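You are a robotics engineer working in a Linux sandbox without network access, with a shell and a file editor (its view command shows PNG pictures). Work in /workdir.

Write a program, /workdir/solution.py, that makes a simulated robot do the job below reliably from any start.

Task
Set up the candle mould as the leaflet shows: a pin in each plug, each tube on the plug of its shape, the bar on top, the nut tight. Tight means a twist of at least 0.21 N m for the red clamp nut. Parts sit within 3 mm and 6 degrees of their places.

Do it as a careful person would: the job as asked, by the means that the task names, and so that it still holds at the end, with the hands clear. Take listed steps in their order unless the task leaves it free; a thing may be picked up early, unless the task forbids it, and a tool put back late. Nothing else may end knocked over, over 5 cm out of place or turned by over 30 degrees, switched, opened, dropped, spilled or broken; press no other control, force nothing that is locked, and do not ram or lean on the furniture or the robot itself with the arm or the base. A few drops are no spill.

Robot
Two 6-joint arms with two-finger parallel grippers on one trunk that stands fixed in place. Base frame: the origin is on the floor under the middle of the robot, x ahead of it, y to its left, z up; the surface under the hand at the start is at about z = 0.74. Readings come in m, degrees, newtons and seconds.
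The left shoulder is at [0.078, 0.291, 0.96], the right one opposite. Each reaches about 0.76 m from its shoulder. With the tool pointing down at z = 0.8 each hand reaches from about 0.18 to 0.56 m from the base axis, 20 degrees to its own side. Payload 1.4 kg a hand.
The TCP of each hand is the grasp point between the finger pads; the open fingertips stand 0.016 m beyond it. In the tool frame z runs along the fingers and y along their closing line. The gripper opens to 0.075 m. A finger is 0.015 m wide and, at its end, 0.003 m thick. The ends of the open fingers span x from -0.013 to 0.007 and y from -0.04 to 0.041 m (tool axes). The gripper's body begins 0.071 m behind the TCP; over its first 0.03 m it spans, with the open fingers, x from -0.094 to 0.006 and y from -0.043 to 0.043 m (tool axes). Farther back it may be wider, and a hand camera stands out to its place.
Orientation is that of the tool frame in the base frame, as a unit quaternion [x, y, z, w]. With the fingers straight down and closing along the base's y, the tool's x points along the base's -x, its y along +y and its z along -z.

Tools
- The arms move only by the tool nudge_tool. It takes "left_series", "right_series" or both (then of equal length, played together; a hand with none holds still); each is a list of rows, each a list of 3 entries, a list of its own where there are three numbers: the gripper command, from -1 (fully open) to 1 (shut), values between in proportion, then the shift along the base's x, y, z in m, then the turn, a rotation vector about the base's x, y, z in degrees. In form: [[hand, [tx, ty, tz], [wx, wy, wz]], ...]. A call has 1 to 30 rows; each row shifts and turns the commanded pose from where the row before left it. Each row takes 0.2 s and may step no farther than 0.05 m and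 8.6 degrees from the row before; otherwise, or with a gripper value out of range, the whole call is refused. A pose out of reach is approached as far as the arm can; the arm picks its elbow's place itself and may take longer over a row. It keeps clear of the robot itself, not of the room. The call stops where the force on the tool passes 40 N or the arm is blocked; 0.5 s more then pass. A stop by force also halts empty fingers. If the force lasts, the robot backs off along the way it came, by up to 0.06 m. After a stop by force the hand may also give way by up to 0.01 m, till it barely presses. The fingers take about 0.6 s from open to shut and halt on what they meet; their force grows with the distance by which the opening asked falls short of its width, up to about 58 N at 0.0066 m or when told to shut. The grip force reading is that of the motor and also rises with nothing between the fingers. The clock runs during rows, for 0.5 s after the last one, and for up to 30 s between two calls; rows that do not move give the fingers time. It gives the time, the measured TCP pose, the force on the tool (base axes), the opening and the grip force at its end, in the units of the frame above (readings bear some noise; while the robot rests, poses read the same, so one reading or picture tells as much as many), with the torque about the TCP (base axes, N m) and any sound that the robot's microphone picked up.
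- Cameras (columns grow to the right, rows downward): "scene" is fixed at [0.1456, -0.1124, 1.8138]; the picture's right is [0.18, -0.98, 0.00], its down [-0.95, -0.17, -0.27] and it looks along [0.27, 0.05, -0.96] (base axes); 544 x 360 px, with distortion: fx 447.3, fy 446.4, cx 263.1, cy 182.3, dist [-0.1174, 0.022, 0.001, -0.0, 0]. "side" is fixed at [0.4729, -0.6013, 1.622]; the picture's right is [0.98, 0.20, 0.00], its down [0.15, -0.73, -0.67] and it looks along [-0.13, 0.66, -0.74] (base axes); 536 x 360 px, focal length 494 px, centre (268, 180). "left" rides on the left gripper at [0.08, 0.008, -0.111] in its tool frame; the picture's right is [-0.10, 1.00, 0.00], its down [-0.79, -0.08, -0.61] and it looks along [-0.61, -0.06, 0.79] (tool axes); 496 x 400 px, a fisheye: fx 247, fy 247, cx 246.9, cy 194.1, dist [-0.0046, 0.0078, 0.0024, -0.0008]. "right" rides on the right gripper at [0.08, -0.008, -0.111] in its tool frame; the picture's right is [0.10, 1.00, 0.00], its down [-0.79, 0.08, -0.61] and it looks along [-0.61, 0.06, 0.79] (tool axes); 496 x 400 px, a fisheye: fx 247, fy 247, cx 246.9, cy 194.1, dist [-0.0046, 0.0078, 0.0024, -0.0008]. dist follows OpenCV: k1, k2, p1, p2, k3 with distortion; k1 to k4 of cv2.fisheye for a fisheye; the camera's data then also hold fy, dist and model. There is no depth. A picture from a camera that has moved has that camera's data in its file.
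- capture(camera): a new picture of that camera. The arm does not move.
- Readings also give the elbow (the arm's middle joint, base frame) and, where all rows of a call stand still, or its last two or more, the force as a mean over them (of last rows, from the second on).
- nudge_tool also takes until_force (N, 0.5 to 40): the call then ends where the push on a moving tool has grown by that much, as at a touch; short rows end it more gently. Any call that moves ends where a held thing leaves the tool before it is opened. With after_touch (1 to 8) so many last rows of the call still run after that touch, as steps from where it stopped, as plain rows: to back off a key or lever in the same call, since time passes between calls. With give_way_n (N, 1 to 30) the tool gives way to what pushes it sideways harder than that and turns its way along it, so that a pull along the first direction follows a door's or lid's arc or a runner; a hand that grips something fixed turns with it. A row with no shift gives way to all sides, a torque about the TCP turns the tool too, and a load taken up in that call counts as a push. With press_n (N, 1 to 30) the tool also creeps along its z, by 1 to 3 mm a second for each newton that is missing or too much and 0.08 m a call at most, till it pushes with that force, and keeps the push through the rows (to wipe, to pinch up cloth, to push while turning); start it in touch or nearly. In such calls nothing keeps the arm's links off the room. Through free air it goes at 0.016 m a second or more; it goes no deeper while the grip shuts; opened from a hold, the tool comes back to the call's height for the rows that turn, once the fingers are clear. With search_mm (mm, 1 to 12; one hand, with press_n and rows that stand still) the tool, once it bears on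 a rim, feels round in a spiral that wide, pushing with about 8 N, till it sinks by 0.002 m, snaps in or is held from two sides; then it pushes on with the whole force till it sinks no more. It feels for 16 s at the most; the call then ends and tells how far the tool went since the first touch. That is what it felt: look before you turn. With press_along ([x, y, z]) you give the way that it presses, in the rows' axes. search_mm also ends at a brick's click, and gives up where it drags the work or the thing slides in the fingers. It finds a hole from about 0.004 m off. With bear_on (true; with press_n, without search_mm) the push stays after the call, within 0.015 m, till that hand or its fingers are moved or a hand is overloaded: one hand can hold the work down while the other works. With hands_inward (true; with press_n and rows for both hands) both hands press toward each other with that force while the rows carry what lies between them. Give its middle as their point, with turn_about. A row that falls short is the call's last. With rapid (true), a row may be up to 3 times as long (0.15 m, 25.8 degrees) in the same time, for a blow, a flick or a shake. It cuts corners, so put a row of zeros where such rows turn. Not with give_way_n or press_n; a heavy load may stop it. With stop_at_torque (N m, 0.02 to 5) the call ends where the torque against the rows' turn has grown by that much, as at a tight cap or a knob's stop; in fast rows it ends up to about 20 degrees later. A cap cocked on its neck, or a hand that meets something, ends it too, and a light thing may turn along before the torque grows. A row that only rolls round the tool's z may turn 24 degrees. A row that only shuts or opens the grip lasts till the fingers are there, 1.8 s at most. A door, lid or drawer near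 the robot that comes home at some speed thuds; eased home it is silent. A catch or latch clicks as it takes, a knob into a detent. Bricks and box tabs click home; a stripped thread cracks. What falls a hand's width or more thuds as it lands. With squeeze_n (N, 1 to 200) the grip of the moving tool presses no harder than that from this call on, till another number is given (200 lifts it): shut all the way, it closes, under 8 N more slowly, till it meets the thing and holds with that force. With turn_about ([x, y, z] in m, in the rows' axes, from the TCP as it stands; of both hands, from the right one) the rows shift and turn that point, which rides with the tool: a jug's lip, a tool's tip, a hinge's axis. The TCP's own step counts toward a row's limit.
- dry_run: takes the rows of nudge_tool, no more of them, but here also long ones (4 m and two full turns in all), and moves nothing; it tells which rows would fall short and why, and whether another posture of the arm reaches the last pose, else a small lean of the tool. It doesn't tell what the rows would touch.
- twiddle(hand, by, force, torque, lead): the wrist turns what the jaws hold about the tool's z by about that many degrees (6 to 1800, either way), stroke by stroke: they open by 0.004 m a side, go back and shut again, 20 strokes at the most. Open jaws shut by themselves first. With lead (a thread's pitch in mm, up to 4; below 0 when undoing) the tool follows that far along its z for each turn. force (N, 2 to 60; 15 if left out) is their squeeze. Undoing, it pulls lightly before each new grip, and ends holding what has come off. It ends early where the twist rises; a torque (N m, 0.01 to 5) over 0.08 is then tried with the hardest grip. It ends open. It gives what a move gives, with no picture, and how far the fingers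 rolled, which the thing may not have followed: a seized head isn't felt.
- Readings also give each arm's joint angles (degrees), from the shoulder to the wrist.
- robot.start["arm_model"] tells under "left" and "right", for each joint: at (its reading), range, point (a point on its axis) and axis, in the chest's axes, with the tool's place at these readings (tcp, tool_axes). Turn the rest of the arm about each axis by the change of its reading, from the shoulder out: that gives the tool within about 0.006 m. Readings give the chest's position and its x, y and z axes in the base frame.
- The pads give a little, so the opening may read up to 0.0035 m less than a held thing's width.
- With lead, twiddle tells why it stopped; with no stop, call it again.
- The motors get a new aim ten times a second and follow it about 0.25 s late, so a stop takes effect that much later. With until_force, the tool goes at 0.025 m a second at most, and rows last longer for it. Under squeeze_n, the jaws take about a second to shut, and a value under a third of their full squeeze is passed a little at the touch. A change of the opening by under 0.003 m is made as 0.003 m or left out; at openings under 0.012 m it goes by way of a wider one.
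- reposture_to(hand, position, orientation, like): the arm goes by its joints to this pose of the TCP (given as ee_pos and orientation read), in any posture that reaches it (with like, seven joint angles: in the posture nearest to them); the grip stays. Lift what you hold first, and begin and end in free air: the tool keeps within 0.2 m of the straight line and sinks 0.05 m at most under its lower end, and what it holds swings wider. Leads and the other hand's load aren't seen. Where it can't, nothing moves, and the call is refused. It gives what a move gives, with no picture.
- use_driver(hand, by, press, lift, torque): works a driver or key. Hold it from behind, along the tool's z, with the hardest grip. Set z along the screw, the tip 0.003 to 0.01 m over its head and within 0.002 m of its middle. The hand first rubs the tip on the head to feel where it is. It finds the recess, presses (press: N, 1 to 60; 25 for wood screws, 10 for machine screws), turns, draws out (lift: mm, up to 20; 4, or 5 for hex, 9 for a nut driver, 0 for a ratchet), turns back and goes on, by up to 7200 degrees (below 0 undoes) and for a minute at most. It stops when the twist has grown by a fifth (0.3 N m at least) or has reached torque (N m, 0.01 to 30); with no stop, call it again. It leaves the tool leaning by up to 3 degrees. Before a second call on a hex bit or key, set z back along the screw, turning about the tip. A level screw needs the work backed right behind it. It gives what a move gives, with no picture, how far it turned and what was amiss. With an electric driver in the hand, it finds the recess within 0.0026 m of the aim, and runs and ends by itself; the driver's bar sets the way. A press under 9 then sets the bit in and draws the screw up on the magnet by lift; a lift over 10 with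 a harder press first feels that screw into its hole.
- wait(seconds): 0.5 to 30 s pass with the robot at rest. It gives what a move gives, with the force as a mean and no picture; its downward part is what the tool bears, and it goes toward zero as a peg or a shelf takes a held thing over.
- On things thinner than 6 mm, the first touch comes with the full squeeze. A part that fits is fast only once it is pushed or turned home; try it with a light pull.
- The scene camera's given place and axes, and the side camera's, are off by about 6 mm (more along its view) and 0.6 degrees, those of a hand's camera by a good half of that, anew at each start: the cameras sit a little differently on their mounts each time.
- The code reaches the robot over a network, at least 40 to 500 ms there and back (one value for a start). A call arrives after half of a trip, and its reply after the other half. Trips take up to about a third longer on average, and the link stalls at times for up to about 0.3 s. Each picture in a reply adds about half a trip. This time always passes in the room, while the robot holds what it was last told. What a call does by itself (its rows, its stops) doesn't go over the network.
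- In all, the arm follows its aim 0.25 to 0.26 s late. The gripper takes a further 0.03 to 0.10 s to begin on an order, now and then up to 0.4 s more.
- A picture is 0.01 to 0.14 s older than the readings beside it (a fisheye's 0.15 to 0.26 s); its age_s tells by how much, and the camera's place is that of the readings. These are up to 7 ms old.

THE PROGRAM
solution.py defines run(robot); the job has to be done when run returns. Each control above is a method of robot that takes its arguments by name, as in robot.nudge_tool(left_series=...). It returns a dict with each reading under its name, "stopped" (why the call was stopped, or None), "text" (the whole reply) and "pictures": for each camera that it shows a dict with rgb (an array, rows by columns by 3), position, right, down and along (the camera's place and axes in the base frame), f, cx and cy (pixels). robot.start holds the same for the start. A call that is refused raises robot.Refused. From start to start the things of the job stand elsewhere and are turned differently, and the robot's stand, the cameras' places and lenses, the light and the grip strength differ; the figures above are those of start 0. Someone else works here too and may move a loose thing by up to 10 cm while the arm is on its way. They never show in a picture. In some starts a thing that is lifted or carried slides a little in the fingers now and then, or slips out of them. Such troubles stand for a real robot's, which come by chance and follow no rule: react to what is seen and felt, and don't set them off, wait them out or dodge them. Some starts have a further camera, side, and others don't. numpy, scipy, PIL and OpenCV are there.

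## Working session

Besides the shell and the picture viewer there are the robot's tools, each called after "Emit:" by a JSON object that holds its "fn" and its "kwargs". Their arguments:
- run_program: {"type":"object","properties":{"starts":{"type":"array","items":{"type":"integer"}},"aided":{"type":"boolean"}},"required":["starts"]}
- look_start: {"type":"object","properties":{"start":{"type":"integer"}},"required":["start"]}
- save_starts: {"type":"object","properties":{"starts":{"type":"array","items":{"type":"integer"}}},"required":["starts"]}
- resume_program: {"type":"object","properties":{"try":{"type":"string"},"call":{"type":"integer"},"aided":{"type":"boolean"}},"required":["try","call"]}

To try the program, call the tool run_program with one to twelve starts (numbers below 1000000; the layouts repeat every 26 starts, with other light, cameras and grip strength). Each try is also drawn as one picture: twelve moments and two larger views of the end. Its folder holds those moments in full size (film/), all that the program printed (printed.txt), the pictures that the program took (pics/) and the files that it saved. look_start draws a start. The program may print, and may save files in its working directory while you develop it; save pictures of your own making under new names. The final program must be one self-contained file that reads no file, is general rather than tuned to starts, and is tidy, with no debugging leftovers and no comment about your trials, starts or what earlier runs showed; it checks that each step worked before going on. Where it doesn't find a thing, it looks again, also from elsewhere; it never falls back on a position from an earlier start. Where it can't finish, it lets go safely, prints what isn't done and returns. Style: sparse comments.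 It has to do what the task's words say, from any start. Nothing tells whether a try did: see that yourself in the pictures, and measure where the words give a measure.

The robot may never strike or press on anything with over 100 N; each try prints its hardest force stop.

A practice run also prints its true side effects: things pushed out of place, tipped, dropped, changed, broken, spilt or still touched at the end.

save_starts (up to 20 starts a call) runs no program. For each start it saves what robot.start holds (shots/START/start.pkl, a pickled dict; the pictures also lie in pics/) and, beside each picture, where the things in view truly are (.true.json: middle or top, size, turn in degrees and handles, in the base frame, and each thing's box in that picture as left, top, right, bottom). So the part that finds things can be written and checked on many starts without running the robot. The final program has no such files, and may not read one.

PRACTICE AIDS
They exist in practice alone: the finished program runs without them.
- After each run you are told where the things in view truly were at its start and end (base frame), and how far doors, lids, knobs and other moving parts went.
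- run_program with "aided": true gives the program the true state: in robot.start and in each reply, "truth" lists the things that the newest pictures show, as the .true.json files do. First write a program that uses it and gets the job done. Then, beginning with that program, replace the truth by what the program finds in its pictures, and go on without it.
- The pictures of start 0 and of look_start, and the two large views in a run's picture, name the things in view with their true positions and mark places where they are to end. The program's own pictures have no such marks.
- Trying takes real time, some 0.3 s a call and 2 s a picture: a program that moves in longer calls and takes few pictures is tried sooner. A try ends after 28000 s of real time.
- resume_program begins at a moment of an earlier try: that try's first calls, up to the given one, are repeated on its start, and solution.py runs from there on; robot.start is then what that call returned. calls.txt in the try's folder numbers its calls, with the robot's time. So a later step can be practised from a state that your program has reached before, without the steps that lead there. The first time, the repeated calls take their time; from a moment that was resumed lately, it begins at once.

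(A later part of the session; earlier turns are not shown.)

```bash
cd /workdir; wc -l dev/*.py; cat dev/build.sh; ls runs
```

```text
    16 dev/a1.py
    49 dev/arm0.py
     7 dev/armcal.py
    37 dev/armcal2.py
    38 dev/armcal3.py
    27 dev/b1.py
    86 dev/basegeo.py
    37 dev/cam.py
    42 dev/e_cal.py
    27 dev/e_step.py
    19 dev/e_step2.py
    30 dev/edge.py
    48 dev/fing.py
    17 dev/k1.py
    16 dev/k2.py
     7 dev/k3.py
    35 dev/kin.py
    25 dev/lib.py
    15 dev/n1.py
   192 dev/p1.py
   511 dev/p2.py
   304 dev/p3.py
   116 dev/p4.py
   314 dev/p5.py
    16 dev/plot.py
    11 dev/rec.py
    25 dev/show.py
    16 dev/sv1.py
    11 dev/sv2.py
    12 dev/sv3.py
    15 dev/sv4.py
    22 dev/sv5.py
    18 dev/t1.py
    36 dev/t2.py
    38 dev/t3.py
    27 dev/t4.py
    87 dev/trace.py
     2 dev/x_nut.py
     9 dev/z1.py
    11 dev/z2.py
  2371 total
#!/bin/bash
# build.sh final | dev [state.pkl] [extra.py]
cd /workdir/dev
if [ "$1" = final ]; then cat p[0-9].py > ../solution.py
else { cat p[0-9].py; echo; echo "RESUME='$2'"; [ -n "$3" ] && cat $3; cat trace.py; } > ../solution.py; fi
python3 -c "import ast;ast.parse(open('/workdir/solution.py').read())" && wc -l ../solution.py
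003_start4
004_start0
005_start0
006_start0
006_start3
006_start4
007_start8
008_start0
008_start8
009_start0
010_start0
010_start2
010_start8
011_start8
```

```bash
cd /workdir/dev; cat p1.py p2.py
```

```text
"""Sets up the candle mould: pins, tubes, bar, nut.

The scene camera gives a map of the kit. Each hand calibrates its arm and camera on the
mould base, then fits known part outlines in its own pictures to pick and place the parts.
Poses are 4x4 matrices in the base frame; lengths are in metres, angles in radians.
"""
import copy

import cv2
import numpy as np
from scipy.optimize import least_squares
from scipy.spatial.transform import Rotation

TABLE = 0.74
UP = np.array([0.0, 0.0, 1.0])
rad = np.radians
norm = np.linalg.norm


class Trouble(Exception):
    """A step did not work out."""


# ---------------------------------------------------------------- geometry

def rot(axis, angle):
    angle = np.asarray(angle, float)
    R = np.zeros(angle.shape + (3, 3))
    i, j = (axis + 1) % 3, (axis + 2) % 3
    R[..., axis, axis] = 1
    R[..., i, i] = R[..., j, j] = np.cos(angle)
    R[..., j, i] = np.sin(angle)
    R[..., i, j] = -np.sin(angle)
    return R


def expm(w):
    w = np.array(w, float)
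    return Rotation.from_rotvec(w.reshape(-1, 3)).as_matrix().reshape(w.shape + (3,))


def logm(R):
    return Rotation.from_matrix(R.reshape(-1, 3, 3)).as_rotvec().reshape(R.shape[:-1])


def pose(p=(0, 0, 0), R=np.eye(3)):
    p = np.asarray(p, float)
    T = np.zeros(np.broadcast_shapes(p.shape[:-1], R.shape[:-2]) + (4, 4))
    T[..., :3, :3], T[..., :3, 3], T[..., 3, 3] = R, p, 1
    return T


def inv(T):
    R = T[..., :3, :3].swapaxes(-1, -2)
    return pose(-(R @ T[..., :3, 3:])[..., 0], R)


def apply(T, P):
    P = np.asarray(P, float)
    if P.ndim == 1:
        return T[..., :3, :3] @ P + T[..., :3, 3]
    return P @ T[..., :3, :3].swapaxes(-1, -2) + T[..., None, :3, 3]


def shifted(T, d):
    return pose(d) @ T


def nudged(T, d):
    """T shifted by d[:3] and turned about its own origin by d[3:], in world axes."""
    return pose(T[..., :3, 3] + d[..., :3], expm(d[..., 3:]) @ T[..., :3, :3])


def offset(A, B):
    turn = logm(A[..., :3, :3] @ B[..., :3, :3].swapaxes(-1, -2))
    return np.concatenate([A[..., :3, 3] - B[..., :3, 3], turn], -1)


def flat(x, y, yaw=0.0, z=TABLE):
    return pose(np.stack(np.broadcast_arrays(x, y, z), -1), rot(2, yaw))


def yaw_of(T):
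    return np.arctan2(T[..., 1, 0], T[..., 0, 0])


def lean_of(T):
    return np.arccos(np.clip(T[..., 2, 2], -1, 1))


def unit(v):
    return v / (norm(v, axis=-1, keepdims=True) + 1e-12)


def ramp(x, low, high):
    return np.clip((x - low) / (high - low), 0, 1)


def spread(mm, degrees, axes=np.eye(3)):
    """Pose covariance from standard deviations along the given axes."""
    sigma = np.r_[np.ones(3) * mm * 1e-3, rad(np.ones(3) * degrees)]
    A = np.kron(np.eye(2), axes)
    return A @ np.diag(sigma ** 2) @ A.T


def hinged(cov, arm):
    """A covariance about the point at arm from a frame's origin, restated for that origin."""
    lever = np.eye(6)
    lever[:3, 3:] = np.cross(arm, np.eye(3)).T
    return lever @ cov @ lever.T


def levelled(T):
    return flat(T[0, 3], T[1, 3], yaw_of(T))


def turned_about(point, R):
    return pose(point) @ pose(R=R) @ pose(-np.asarray(point))


def tool_axes(azimuth, tilt):
    """Fingers down, leaning by tilt toward azimuth, with the closing line level."""
    return rot(2, azimuth) @ rot(1, np.pi - np.asarray(tilt))


# ---------------------------------------------------------------- cameras

def sample(image, uv):
    uv = np.asarray(uv, np.float32)
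    grid = uv.reshape(len(uv), -1, 2)
    values = cv2.remap(image, grid, None, cv2.INTER_LINEAR, borderMode=cv2.BORDER_REPLICATE)
    return values.reshape(uv.shape[:-1] + image.shape[2:])


class View:
    """One picture with its lens, its pose and a map of what blocks its sight."""

    def __init__(self, picture, gains=1.0):
        self.image = (np.asarray(picture['rgb']) * gains).astype(np.float32)
        axes = np.array([picture['right'], picture['down'], picture['along']], float).T
        self.T = pose(picture['position'], Rotation.from_matrix(axes).as_matrix())
        self.focal = np.array([picture['f'], picture.get('fy', picture['f'])], float)
        self.centre = np.array([picture['cx'], picture['cy']], float)
        self.fisheye = picture.get('model') == 'fisheye'
        self.dist = np.array(picture.get('dist', np.zeros(5)), float)
        self.size = np.array(self.image.shape[1::-1])
        self.blocked = np.zeros(self.image.shape[:2], np.float32)

    @property
    def eye(self):
        return self.T[:3, 3]

    def project(self, P):
        X, k = (P - self.eye) @ self.T[:3, :3], self.dist
        if self.fisheye:
            r = np.hypot(X[..., 0], X[..., 1]) + 1e-12
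            t = np.arctan2(r, X[..., 2])
            u = np.minimum(t * t, 2.5)
            xy = X[..., :2] * (t * (1 + u * (k[0] + u * (k[1] + u * (k[2] + u * k[3])))) / r)[..., None]
        else:
            x, y = np.moveaxis(X[..., :2] / np.maximum(X[..., 2:], 1e-3), -1, 0)
            u = np.minimum(x * x + y * y, 1.5)
            g = 1 + u * (k[0] + u * (k[1] + u * k[4]))
            xy = np.stack([x * g + 2 * k[2] * x * y + k[3] * (u + 2 * x * x),
                           y * g + 2 * k[3] * x * y + k[2] * (u + 2 * y * y)], -1)
        return xy * self.focal + self.centre

    def without(self, shells, margin=2):
        """A copy in which the convex hulls of these point sets block the sight."""
        view = copy.copy(self)
        view.blocked = self.blocked.copy()
        for P in shells:
            if ((P - self.eye) @ self.T[:3, 2]).min() > 0:
                corners = cv2.convexHull(np.clip(self.project(P), -3000, 3000).round().astype(np.int32))
                cv2.fillConvexPoly(view.blocked, corners, 1)
                cv2.polylines(view.blocked, [corners], True, 1, 2 * margin)
        return view

    def shows(self, uv):
        inside = ((uv > 2) & (uv < self.size - 3)).all(-1)
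        if self.fisheye:
            inside &= norm(uv - self.centre, axis=-1) < 1.1 * self.focal[0]
        return inside & (sample(self.blocked, uv) < 0.5)

    def plan(self, z, middle, half, step):
        """The picture laid onto the level plane at z: colours, validity and the grid."""
        ticks = np.arange(-half, half, step)
        grid = np.stack(np.broadcast_arrays(middle[0] + ticks[:, None], middle[1] + ticks, z), -1)
        uv = self.project(grid)
        pixels = step * self.focal[0] / norm(np.r_[middle[:2], z] - self.eye)
        image = cv2.GaussianBlur(self.image, (0, 0), max(0.3, 0.35 * pixels))
        return sample(image, uv), self.shows(uv), grid


# ---------------------------------------------------------------- what the parts look like

RED = np.array([1.0, -0.6, -0.4])
BRIGHT = np.full(3, 1 / 3)
GREY_ON_MAT = np.array([-1.0, 2.0, -1.0])
ANY = np.zeros(3)


def brightness(c):
    return np.log(c.mean(-1) + 8)


def excess(c, more, less):
    return (c[..., more] - c[..., less]) / (c[..., more] + c[..., less] + 12)


def redness(c):
    return ramp(excess(c, 0, 1), 0.12, 0.22) * ramp(np.abs(excess(c, 1, 2) - 0.02), 0.24, 0.15)


def blueness(c):
    return ramp(excess(c, 2, 0), 0.12, 0.28)


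def greenness(c):
    return ramp(np.minimum(excess(c, 1, 0), excess(c, 1, 2) + 0.06), 0.03, 0.13)


def amberness(c):
    return ramp(excess(c, 1, 2), 0.08, 0.25) * ramp(excess(c, 0, 1), -0.02, 0.04)


def greyness(c):
    return ramp(np.ptp(c, axis=-1) / (c.mean(-1) + 20), 0.36, 0.2)


def warmth(c):
    return excess(c, 1, 2)


def brownness(c):
    return ramp(excess(c, 0, 1), 0.02, 0.05) * ramp(np.abs(warmth(c) - 0.075), 0.1, 0.05)


class Outline:
    """A convex outline: its corners, and points on its sides with their outward normals."""

    def __init__(self, corners, spacing=0.004):
        self.corners = np.array(corners, float)
        points, normals = [], []
        for a, b in zip(self.corners, np.roll(self.corners, -1, 0)):
            n = max(1, int(round(norm(b - a) / spacing)) - 1)
            points += [a + (b - a) * (k + 1) / (n + 1) for k in range(n)]
            normals += [unit((b - a)[::-1] * [1, -1])] * n
        self.points, self.normals = np.array(points), np.array(normals)


def ellipse(a, b=None, n=32):
    t = np.arange(n) * 2 * np.pi / n
    return Outline(np.c_[a * np.cos(t), (b or a) * np.sin(t)] / np.cos(np.pi / n), 1)


def polygon(n, apothem):
    t = (np.arange(n) + 0.5) * 2 * np.pi / n
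    return Outline(np.c_[np.cos(t), np.sin(t)] * apothem / np.cos(np.pi / n))


def rectangle(a, b, spacing=0.006):
    return Outline([(a, b), (-a, b), (-a, -b), (a, -b)], spacing)


def edges(points, along, outward, colour, contrast=20.0, weight=1.0):
    """Rows of point, tangent, outward direction, colour step, usual contrast and weight."""
    rows = np.zeros((len(points), 14))
    rows[:, :3], rows[:, 3:6], rows[:, 6:9] = points, along, outward
    rows[:, 9:12], rows[:, 12], rows[:, 13] = colour, contrast, weight
    return rows


def loop(outline, z, colour, at=(0, 0), **kind):
    N = np.c_[outline.normals, np.zeros(len(outline.normals))]
    return edges(np.c_[outline.points + at, np.full(len(N), z)], np.cross(UP, N), N, colour, **kind)


def facing(outline, eye, at=(0, 0)):
    return ((eye[:2] - outline.points - at) * outline.normals).sum(1)


def flanks(outline, low, high, eye, colour, **kind):
    """The silhouette of a prism's walls, without the end that faces the eye."""
    rows = []
    near = facing(outline, eye) > 0.03 * norm(eye)
    for z, sign in ((low, -1), (high, 1)):
        if sign * (eye[2] - z) < 0:
            rows.append(loop(outline, z, colour, **kind)[near])
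            rows[-1][:, 6:9] = sign * UP
    if near.any():
        across = unit(np.array([-eye[1], eye[0]]))
        sight = outline.corners - eye[:2]
        bearing = sight @ across / norm(sight, axis=1)
        z = np.linspace(low, high, int((high - low) / 0.005) + 3)[1:-1]
        for k, sign in ((bearing.argmax(), 1), (bearing.argmin(), -1)):
            points = np.c_[np.tile(outline.corners[k], (len(z), 1)), z]
            rows.append(edges(points, UP, np.r_[sign * across, 0], colour, **kind))
    return rows


def end_toward(eye, height):
    return [z for z, sign in ((0, -1), (height, 1)) if sign * (eye[2] - z) > 0.1 * norm(eye)]


class Part:
    """A rigid thing whose frame lies in the middle of its foot, z up.

    Its solids are rows of middle (3), half size (3) and the radius of the upright edges.
    """
    turns = 1
    sides = np.arange(0, 360, 15)
    best_tilt, sweep, squeeze, slack = 15, 0, 30, 0.008

    def __init__(self, name, half, height, radius=0.0):
        self.name, self.half, self.height, self.level = name, np.array(half), height, height
        self.solids = np.array([[0, 0, height / 2, *half, height / 2, radius]])
        self.T = self.seat = None

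    @property
    def middle(self):
        return apply(self.T, UP * self.height / 2)

    def width(self, side):
        return 2 * self.half[0]

    def pinches(self, tilt):
        """Where to grip, as a height on the part, the point of the tool that goes there, and a cost."""
        return [(0.0015 + 0.006 * np.cos(tilt) + 0.006 * abs(np.sin(tilt)), (-0.001, 0, 0.01), 0)]

    def balls(self):
        r = self.half.min() if self.height > 0.02 else self.height
        x, z = (np.linspace(a, b, int((b - a) / max(r, 0.006)) + 2) for a, b in (
            (r - self.half[0], self.half[0] - r), (r / 2, max(r / 2, self.height - r / 2))))
        return np.array([(a, 0, b, r) for a in np.unique(x) for b in np.unique(z)])

    def distance(self, P):
        """How far points lie outside the part."""
        P, nearest = apply(inv(self.T), P), np.inf
        for s in self.solids:
            d = np.abs(P - s[:3]) - s[3:6] + (s[6], s[6], 0)
            side = np.hypot(np.maximum(d[..., 0], 0), np.maximum(d[..., 1], 0)) - s[6]
            nearest = np.minimum(nearest, np.hypot(np.maximum(side, 0), np.maximum(d[..., 2], 0))
                                 + np.minimum(np.maximum(side, d[..., 2]), 0))
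        return nearest

    def shell(self):
        """Points round each solid, for its shadow in a picture."""
        t = np.arange(16) * np.pi / 8 + 0.01
        ring = np.c_[np.cos(t), np.sin(t)]
        for s in self.solids:
            xy = s[:2] + np.sign(ring) * (s[3:5] - s[6]) + ring * s[6]
            yield apply(self.T, np.vstack([np.c_[xy, np.full(16, s[2] + k * s[5])] for k in (-1, 1)]))


class Base(Part):
    sure = 0.6
    PLATE, PLUG_TOP, POST_TOP = 0.0198, 0.0358, 0.112
    SEATS = (0.1, 0.044, -0.044, -0.1)
    PLUGS = (ellipse(0.019), polygon(4, 0.0171), ellipse(0.0142, 0.0225), polygon(6, 0.0175))
    RIM, HOLE, POST = rectangle(0.1343, 0.0398, 0.008), ellipse(0.0035, n=10), ellipse(0.0035, n=16)

    def __init__(self):
        super().__init__('base', (0.135, 0.04), self.PLATE)
        plugs = [[x, 0, 0.028, 0.02, 0.021, 0.008, 0.012] for x in self.SEATS]
        self.solids = np.vstack([self.solids, plugs, [0, 0, 0.056, 0.004, 0.004, 0.056, 0.004]])
        self.covered, self.post_foot = [False] * 4, self.PLATE
        self.level = self.PLUG_TOP

    def edges(self, eye):
        near = facing(self.RIM, eye)
        rows = [loop(self.RIM, self.PLATE, GREY_ON_MAT, contrast=14, weight=0.4)[near < 0],
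                loop(self.RIM, self.PLATE, BRIGHT, contrast=14, weight=0.4)[near > 0.02],
                loop(self.RIM, 0.0038, -BRIGHT, contrast=14, weight=0.3)[near > 0.06]]
        for x, plug, covered in zip(self.SEATS, self.PLUGS, self.covered):
            if not covered:
                slope = facing(plug, eye, (x, 0)) / (eye[2] - self.PLUG_TOP)
                side = loop(plug, np.nan, RED, (x, 0), contrast=25)
                side[:, 2] = np.where(slope > 0, self.PLATE, self.PLUG_TOP + np.where(slope > -0.85, -0.0017, 0.0003))
                side[:, :3] -= 0.00165 * side[:, 6:9] * (slope <= -0.85)[:, None]
                rows += [side, loop(self.HOLE, self.PLUG_TOP, (-0.7, -0.2, -0.1), (x, 0), weight=0.6)]
        return np.vstack(rows + flanks(self.POST, self.post_foot, self.POST_TOP - 0.005, eye, ANY, weight=0.5)[-2:])

    def gains(self, view):
        """The colour gains that make the grey plate look grey."""
        spots = [(x, y, self.PLATE) for x in (-0.125, -0.072, -0.015, 0.015, 0.072, 0.125) for y in (-0.033, 0.033)]
        uv = view.project(apply(self.T, spots))
        colours = sample(view.image, uv[view.shows(uv)] if view.shows(uv).any() else uv) + 1
        return np.clip(np.median(colours.mean(1, keepdims=True) / colours, 0), 0.85, 1.18)

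    def likeness(self, plan):
        inner = np.vstack([plug.points[::3] - 0.005 * plug.normals[::3] + (x, 0)
                           for x, plug in zip(self.SEATS, self.PLUGS)])
        between = [(x, y) for x in (-0.072, 0, 0.072) for y in (-0.03, 0.03)]
        return plan.mean(redness, inner) * (1 - plan.mean(redness, between))


class Pin(Part):
    turns, best_tilt, squeeze, sure = 0, 25, 200, 0.3
    SIDE = ellipse(0.002, n=12)

    def __init__(self):
        super().__init__('pin', (0.002, 0.002), 0.09, 0.002)
        self.sunk, self.in_block = 0.0, True

    def pinches(self, tilt):
        return [(0.055, (-0.002, 0, 0.005), 0), (0.07, (-0.002, 0, 0.005), 0.5)]

    def edges(self, eye):
        rows = flanks(self.SIDE, self.sunk + 0.002, self.height - 0.002, eye, ANY, contrast=16)[-2:]
        across = unit(np.cross(UP, eye))
        for z, out in ((0.0006, -UP), (self.height - 0.0006, UP))[self.sunk > 0:]:
            rows.append(edges([z * UP], across, out, ANY, contrast=12, weight=2))
            rows += [edges([z * UP - 0.0015 * out + 0.0013 * k * across], 0.4 * k * across - out, k * across + out, ANY, 14)
                     for k in (-1, 1)]
        return np.vstack(rows)


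class Tube(Part):
    WALL = 0.0032

    def __init__(self, name, shape, half, radius, turns, sides, tint, sure):
        super().__init__(name + ' tube', half, 0.07, radius)
        self.outer, self.inner, self.turns, self.tint = shape(0), shape(self.WALL), turns, tint
        self.sides, self.sure = np.arange(90, 450, sides), sure

    def width(self, side):
        return np.ptp(self.outer.corners @ (-np.sin(side), np.cos(side)))

    def pinches(self, tilt):
        return [(0.06, (-0.002, 0, 0.005), 0), (0.05, (-0.002, 0, 0.005), 0.1)]

    def edges(self, eye):
        rows = flanks(self.outer, 0, self.height, eye, ANY, contrast=16, weight=0.7)
        for z in end_toward(eye, self.height):
            near = facing(self.outer, eye) > 0
            rows += [loop(self.inner, z, -BRIGHT), loop(self.outer, z, BRIGHT)[near],
                     loop(self.outer, z, ANY, weight=0.7)[~near]]
        return np.vstack(rows)

    def likeness(self, plan):
        P, N = self.outer.points[::2], self.outer.normals[::2]
        rim = P - N * self.WALL / 2
        ridge = (0.75 * plan.step(brightness, rim, P - 0.007 * N, 0.3)
                 + 0.25 * plan.step(brightness, rim, P + 0.004 * N, 0.15))
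        return ridge * (0.2 + 0.8 * plan.mean(self.tint, np.vstack([rim, rim, P - 0.005 * N])))


class Bar(Part):
    turns, sides, best_tilt, squeeze, sure = 2, np.array([0, 180]), 10, 200, 0.66
    FACE = rectangle(0.128, 0.009)
    HOLES = [(x, ellipse(0.0031 if x else 0.0043, n=10)) for x in Base.SEATS + (0,)]

    def __init__(self):
        super().__init__('bar', (0.128, 0.009), 0.01)

    def width(self, side):
        return 2 * self.half[1]

    def edges(self, eye):
        z = self.height if eye[2] > 0 else 0
        return np.vstack([loop(self.FACE, z, BRIGHT, weight=0.7)]
                         + [loop(hole, z, -BRIGHT, (x, 0)) for x, hole in self.HOLES])

    def likeness(self, plan):
        xs = np.array([-0.12, -0.085, -0.06, -0.022, 0.022, 0.06, 0.085, 0.12])
        face = np.array([(x, y) for x in xs for y in (-0.005, 0.005)])
        holes = np.array([(x, 0) for x, _ in self.HOLES])
        return (plan.step(brightness, face, face * (1, 2.8), 0.25) * plan.mean(greyness, face[::2])
                * (0.4 + 0.6 * plan.step(brightness, holes + (0.009, 0), holes, 0.2)))


class Nut(Part):
    turns, best_tilt, sweep, sure = 0, 5, 5, 0.66
    SIDE, BORE, BOSS = ellipse(0.0155, n=28), ellipse(0.004, n=10), 0.004

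    def __init__(self):
        super().__init__('nut', (0.016, 0.016), 0.015, 0.016)

    def pinches(self, tilt):
        return [(0.0025 + 0.006 * np.cos(tilt) + 0.006 * abs(np.sin(tilt)), (-0.001, 0, 0.01), 0)]

    def edges(self, eye):
        rows = flanks(self.SIDE, self.BOSS, self.height, eye, RED, contrast=25)
        for z in end_toward(eye, self.height):
            near = facing(self.SIDE, eye) > 0
            rows += [loop(self.SIDE, z, RED, contrast=25)[~near],
                     loop(self.SIDE, z, (0.8, 0.1, 0.1), weight=0.5)[near], loop(self.BORE, z, (-1, 0, 0))]
        return np.vstack(rows)

    def likeness(self, plan):
        N = self.SIDE.normals[::2]
        return (plan.mean(redness, 0.011 * N) * ramp(plan.mean(redness, 0.022 * N), 0.95, 0.45)
                * (0.2 + 0.8 * plan.step(brightness, 0.009 * N[::2], 0 * N[::2], 0.3)))


class Crown:
    """What shows of the mould from close above: the rims of its tubes, the post and the bar."""
    name = 'crown'

    def __init__(self, parts):
        self.tubes = [part for part in parts if isinstance(part, Tube) and part.seat is not None]
        self.bar = next((part for part in parts if isinstance(part, Bar) and part.seat is not None), None)

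    def edges(self, eye):
        foot = Base.PLATE + (0.08 if self.bar else 0.07)
        rows = flanks(Base.POST, foot, Base.POST_TOP - 0.001, eye, ANY, weight=2)[-2:]
        for part in self.tubes + [self.bar] * bool(self.bar):
            own = part.edges(apply(inv(part.seat), eye))
            own = own[own[:, 2] > part.height - 1e-4]
            own[:, :3], own[:, 13] = apply(part.seat, own[:, :3]), 0.3 * own[:, 13]
            own[:, 3:9] = (own[:, 3:9].reshape(-1, 3) @ part.seat[:3, :3].T).reshape(-1, 6)
            rows.append(own)
        return np.vstack(rows)


class Block(Part):
    turns, sure = 2, 0.62
    FACE = rectangle(0.075, 0.025)
    HOLES, HOLE_FLOOR = (-0.054, -0.018, 0.018, 0.054), 0.008

    def __init__(self):
        super().__init__('pin block', (0.075, 0.025), 0.026)

    def edges(self, eye):
        near = facing(self.FACE, eye) > 0
        return np.vstack(flanks(self.FACE, 0, self.height, eye, -BRIGHT, weight=0.6)
                         + [loop(self.FACE, self.height, BRIGHT)[near],
                            loop(self.FACE, self.height, ANY, contrast=14)[~near]])

    def likeness(self, plan):
        P, N = self.FACE.points[::2], self.FACE.normals[::2]
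        inner, outer, ends = P - 0.004 * N, P + 0.005 * N, np.abs(N[:, 0]) > 0.5
        return (np.minimum(*(plan.differ(warmth, inner[k], outer[k], 0.07) for k in (ends, ~ends)))
                * plan.mean(brownness, inner))


class Leaflet(Part):
    """A sheet that leans back; its frame lies in the middle of its lower edge, y to the front."""
    LEAN, LENGTH = rad(29), 0.297

    def __init__(self):
        super().__init__('leaflet', (0.21, 0.003), self.LENGTH)
        self.solids[0, [1, 4]] = -0.04, 0.043

    def edges(self, eye):
        x, z = np.linspace(-0.2, 0.2, 30), np.linspace(0.01, 0.29, 15)
        rows = [edges(np.c_[x, 0 * x, 0 * x + h], (1, 0, 0), k * UP, BRIGHT, weight=w)
                for h, k, w in ((0, -1, 1), (self.LENGTH, 1, 0.5))]
        return np.vstack(rows + [edges(np.c_[0 * z + 0.21 * k, 0 * z, z], UP, (k, 0, 0), (0, 0.3, 0.7))
                                 for k in (-1, 1)])


def make_tubes():
    return [Tube('round', lambda d: ellipse(0.0231 - d), (0.023, 0.023), 0.023, 0, 15, greyness, 0.62),
            Tube('square', lambda d: polygon(4, 0.021 - d), (0.021, 0.021), 0, 4, 90, blueness, 0.47),
            Tube('oval', lambda d: ellipse(0.0182 - d, 0.0265 - d), (0.018, 0.0265), 0.018, 2, 90, amberness, 0.45),
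            Tube('hexagonal', lambda d: polygon(6, 0.0214 - d), (0.0215, 0.0245), 0.019, 6, 60, greenness, 0.47)]


# ---------------------------------------------------------------- finding parts in pictures

class Plan:
    """Scores a pattern of points at every place of a plan view, for one yaw at a time."""

    def __init__(self, view, z, middle, half, size):
        self.cell, self.pad = 0.0016, int(size / 0.0016) + 2
        self.colours, valid, grid = view.plan(z, middle, half + self.pad * self.cell, self.cell)
        self.valid, self.layers, self.turn = valid.astype(np.float32), {}, np.eye(2)
        self.grid = self.at(grid, (0, 0))

    def at(self, layer, point):
        i, j = self.pad + np.round(self.turn @ point / self.cell).astype(int)
        n = len(layer) - 2 * self.pad
        return layer[i:i + n, j:j + n]

    def layer(self, feature):
        if feature not in self.layers:
            self.layers[feature] = feature(self.colours).astype(np.float32)
        return self.layers[feature]

    def average(self, value, *points):
        total = count = 0
        for group in zip(*points):
            seen = self.at(self.valid, group[0]) * self.at(self.valid, group[-1])
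            total, count = total + seen * value(*group), count + seen
        return total / np.maximum(count, 0.7 * len(points[0]))

    def mean(self, feature, points):
        return self.average(lambda p: self.at(self.layer(feature), p), points)

    def step(self, feature, high, low, full):
        F = self.layer(feature)
        return self.average(lambda a, b: np.clip((self.at(F, a) - self.at(F, b)) / full, 0, 1), high, low)

    def differ(self, feature, first, second, full):
        F = self.layer(feature)
        return self.average(lambda a, b: np.minimum(np.abs(self.at(F, a) - self.at(F, b)) / full, 1), first, second)


def detect(view, part, middle, half, allowed=None, count=4):
    """The likeliest upright poses of a part on the table, as (score, pose), best first."""
    size = norm(part.half)
    plan = Plan(view, TABLE + part.level, middle, half, size + 0.012)
    span = 2 * np.pi / part.turns if part.turns else 1e-3
    best = np.zeros(plan.grid.shape[:2], np.float32)
    yaws = best.copy()
    for yaw in np.arange(0, span, 0.005 / size):
        plan.turn = rot(2, yaw)[:2, :2]
        score = part.likeness(plan)
        yaws[score > best], best = yaw, np.maximum(best, score)
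    if allowed is not None:
        best *= allowed(plan.grid)
    best = cv2.GaussianBlur(best, (0, 0), 0.6) * 0.3 + best * 0.7
    found = []
    for _ in range(count):
        k = np.unravel_index(best.argmax(), best.shape)
        found.append((float(best[k]), flat(*plan.grid[k][:2], yaws[k])))
        best[norm(plan.grid - plan.grid[k], axis=-1) < 0.025] = 0
    return found


def edge_geometry(view, rows, T):
    P = apply(T, rows[:, :3])
    uv = view.project(P)
    along, outward = (view.project(P + 1e-4 * rows[:, k:k + 3] @ T[:3, :3].T) - uv for k in (3, 6))
    normal = unit(along[:, ::-1] * (1, -1))
    return P, uv, normal * np.sign((outward * normal).sum(1))[:, None]


def edge_strength(step, colour):
    """How strongly colour steps (..., rows, 3) agree with what each row expects."""
    return np.where(colour.any(-1), (step * colour).sum(-1), norm(step, axis=-1) / 1.7)


def match_edges(view, rows, uv, normal, reach):
    """The nearest strong edge along each normal: its distance in pixels and a weight."""
    s = np.arange(-reach - 1.5, reach + 1.51, 0.5)
    tangent = normal[:, ::-1] * (1, -1)
    line = uv + s[:, None, None] * normal
    colours = sum(sample(view.image, line + k * tangent) for k in (-1, 0, 1)) / 3
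    e, s = edge_strength(colours[:-2] - colours[2:], rows[:, 9:12]), s[1:-1]
    peaks = np.where((e[1:-1] >= e[:-2]) & (e[1:-1] >= e[2:]), e[1:-1], 0)
    peaks = np.sqrt(np.maximum(peaks, 0)) * np.exp(-0.5 * (s[1:-1, None] / reach) ** 2)
    k, i = peaks.argmax(0) + 1, np.arange(len(uv))
    a, b, c = e[k - 1, i], e[k, i], e[k + 1, i]
    distance = s[k] + 0.5 * np.clip(0.5 * (a - c) / np.minimum(a - 2 * b + c, -1e-6), -1, 1)
    return distance, ramp(b / rows[:, 12], 0.2, 1) * (peaks.max(0) > 0)


def visible_edges(view, part, T):
    rows = part.edges(apply(inv(T), view.eye))
    return rows[view.shows(view.project(apply(T, rows[:, :3])))]


class Fit:
    """A pose refined on a part's edges under a Gaussian prior, and how well it agrees."""

    def __init__(self, view, part, prior, cov, start=None, reaches=(4, 3, 2, 1.5, 1.5)):
        T, firmness = prior if start is None else start, np.linalg.inv(cov)
        self.T, self.cov, self.info, self.quality, self.support = T, cov, 0 * cov, 0.0, 0.0
        for reach in reaches:
            rows = visible_edges(view, part, T)
            if len(rows) < 8:
                return
            P, uv, normal = edge_geometry(view, rows, T)
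            distance, strength = getattr(part, 'match', match_edges)(view, rows, uv, normal, reach)
            moved = view.project(apply(nudged(T, 1e-6 * np.eye(6)), rows[:, :3]))
            J = ((moved - uv) * normal).sum(-1).T / 1e-6
            d, drift = np.zeros(6), offset(T, prior)
            for _ in range(4):
                agree = strength / (1 + ((distance - J @ d) / max(0.9, reach / 1.6)) ** 2) ** 2
                w = agree * rows[:, 13] / 0.6 ** 2
                info = J.T @ (J * w[:, None])
                d = np.linalg.solve(info + firmness, J.T @ (w * distance) - firmness @ drift)
            T = nudged(T, d)
        self.T, self.info, self.cov = T, info, np.linalg.inv(info + firmness)
        self.support = agree @ rows[:, 13]
        self.quality = self.support / rows[:, 13].sum()
        self.surprise = (drift + d) @ firmness @ (drift + d)


def search(view, part, prior, cov, tries=3000, keep=4):
    """Like Fit, but first scans the prior's whole spread for the part's outline."""
    rows = part.edges(apply(inv(prior), view.eye))
    rows = rows[::len(rows) // 120 + 1]
    _, uv, normal = edge_geometry(view, rows, prior)
    random, root = np.random.default_rng(0), np.linalg.cholesky(cov)
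    sweep = view.project(apply(nudged(prior, root.T), rows[:, :3])) - uv
    blur = np.clip(norm(sweep, axis=(0, 2)).mean() / 5, 1, 5)
    z, jitter = 1.3 * random.standard_normal((tries, 6)), 0.4
    z[0] = 0
    for width in np.geomspace(blur, 1, 4):
        image = cv2.GaussianBlur(view.image, (0, 0), 0.7 * width)
        uv = view.project(apply(nudged(prior, z @ root.T), rows[:, :3]))
        step = sample(image, uv - width * normal) - sample(image, uv + width * normal)
        agree = np.clip(edge_strength(step, rows[:, 9:12]) / (2.5 * rows[:, 12]), 0, 1)
        score = np.where(view.shows(uv), agree, 0.2) @ rows[:, 13] / rows[:, 13].sum()
        elite = z[np.argsort(0.002 * (z * z).sum(1) - score)[:tries // 40]]
        z = np.vstack([elite, np.repeat(elite, 15, 0) + jitter * random.standard_normal((15 * len(elite), 6))])
        jitter *= 0.5
    starts = [prior] + list(nudged(prior, elite[:3 * keep:3] @ root.T))
    return max((Fit(view, part, prior, cov, T) for T in starts), key=lambda fit: fit.support)
```

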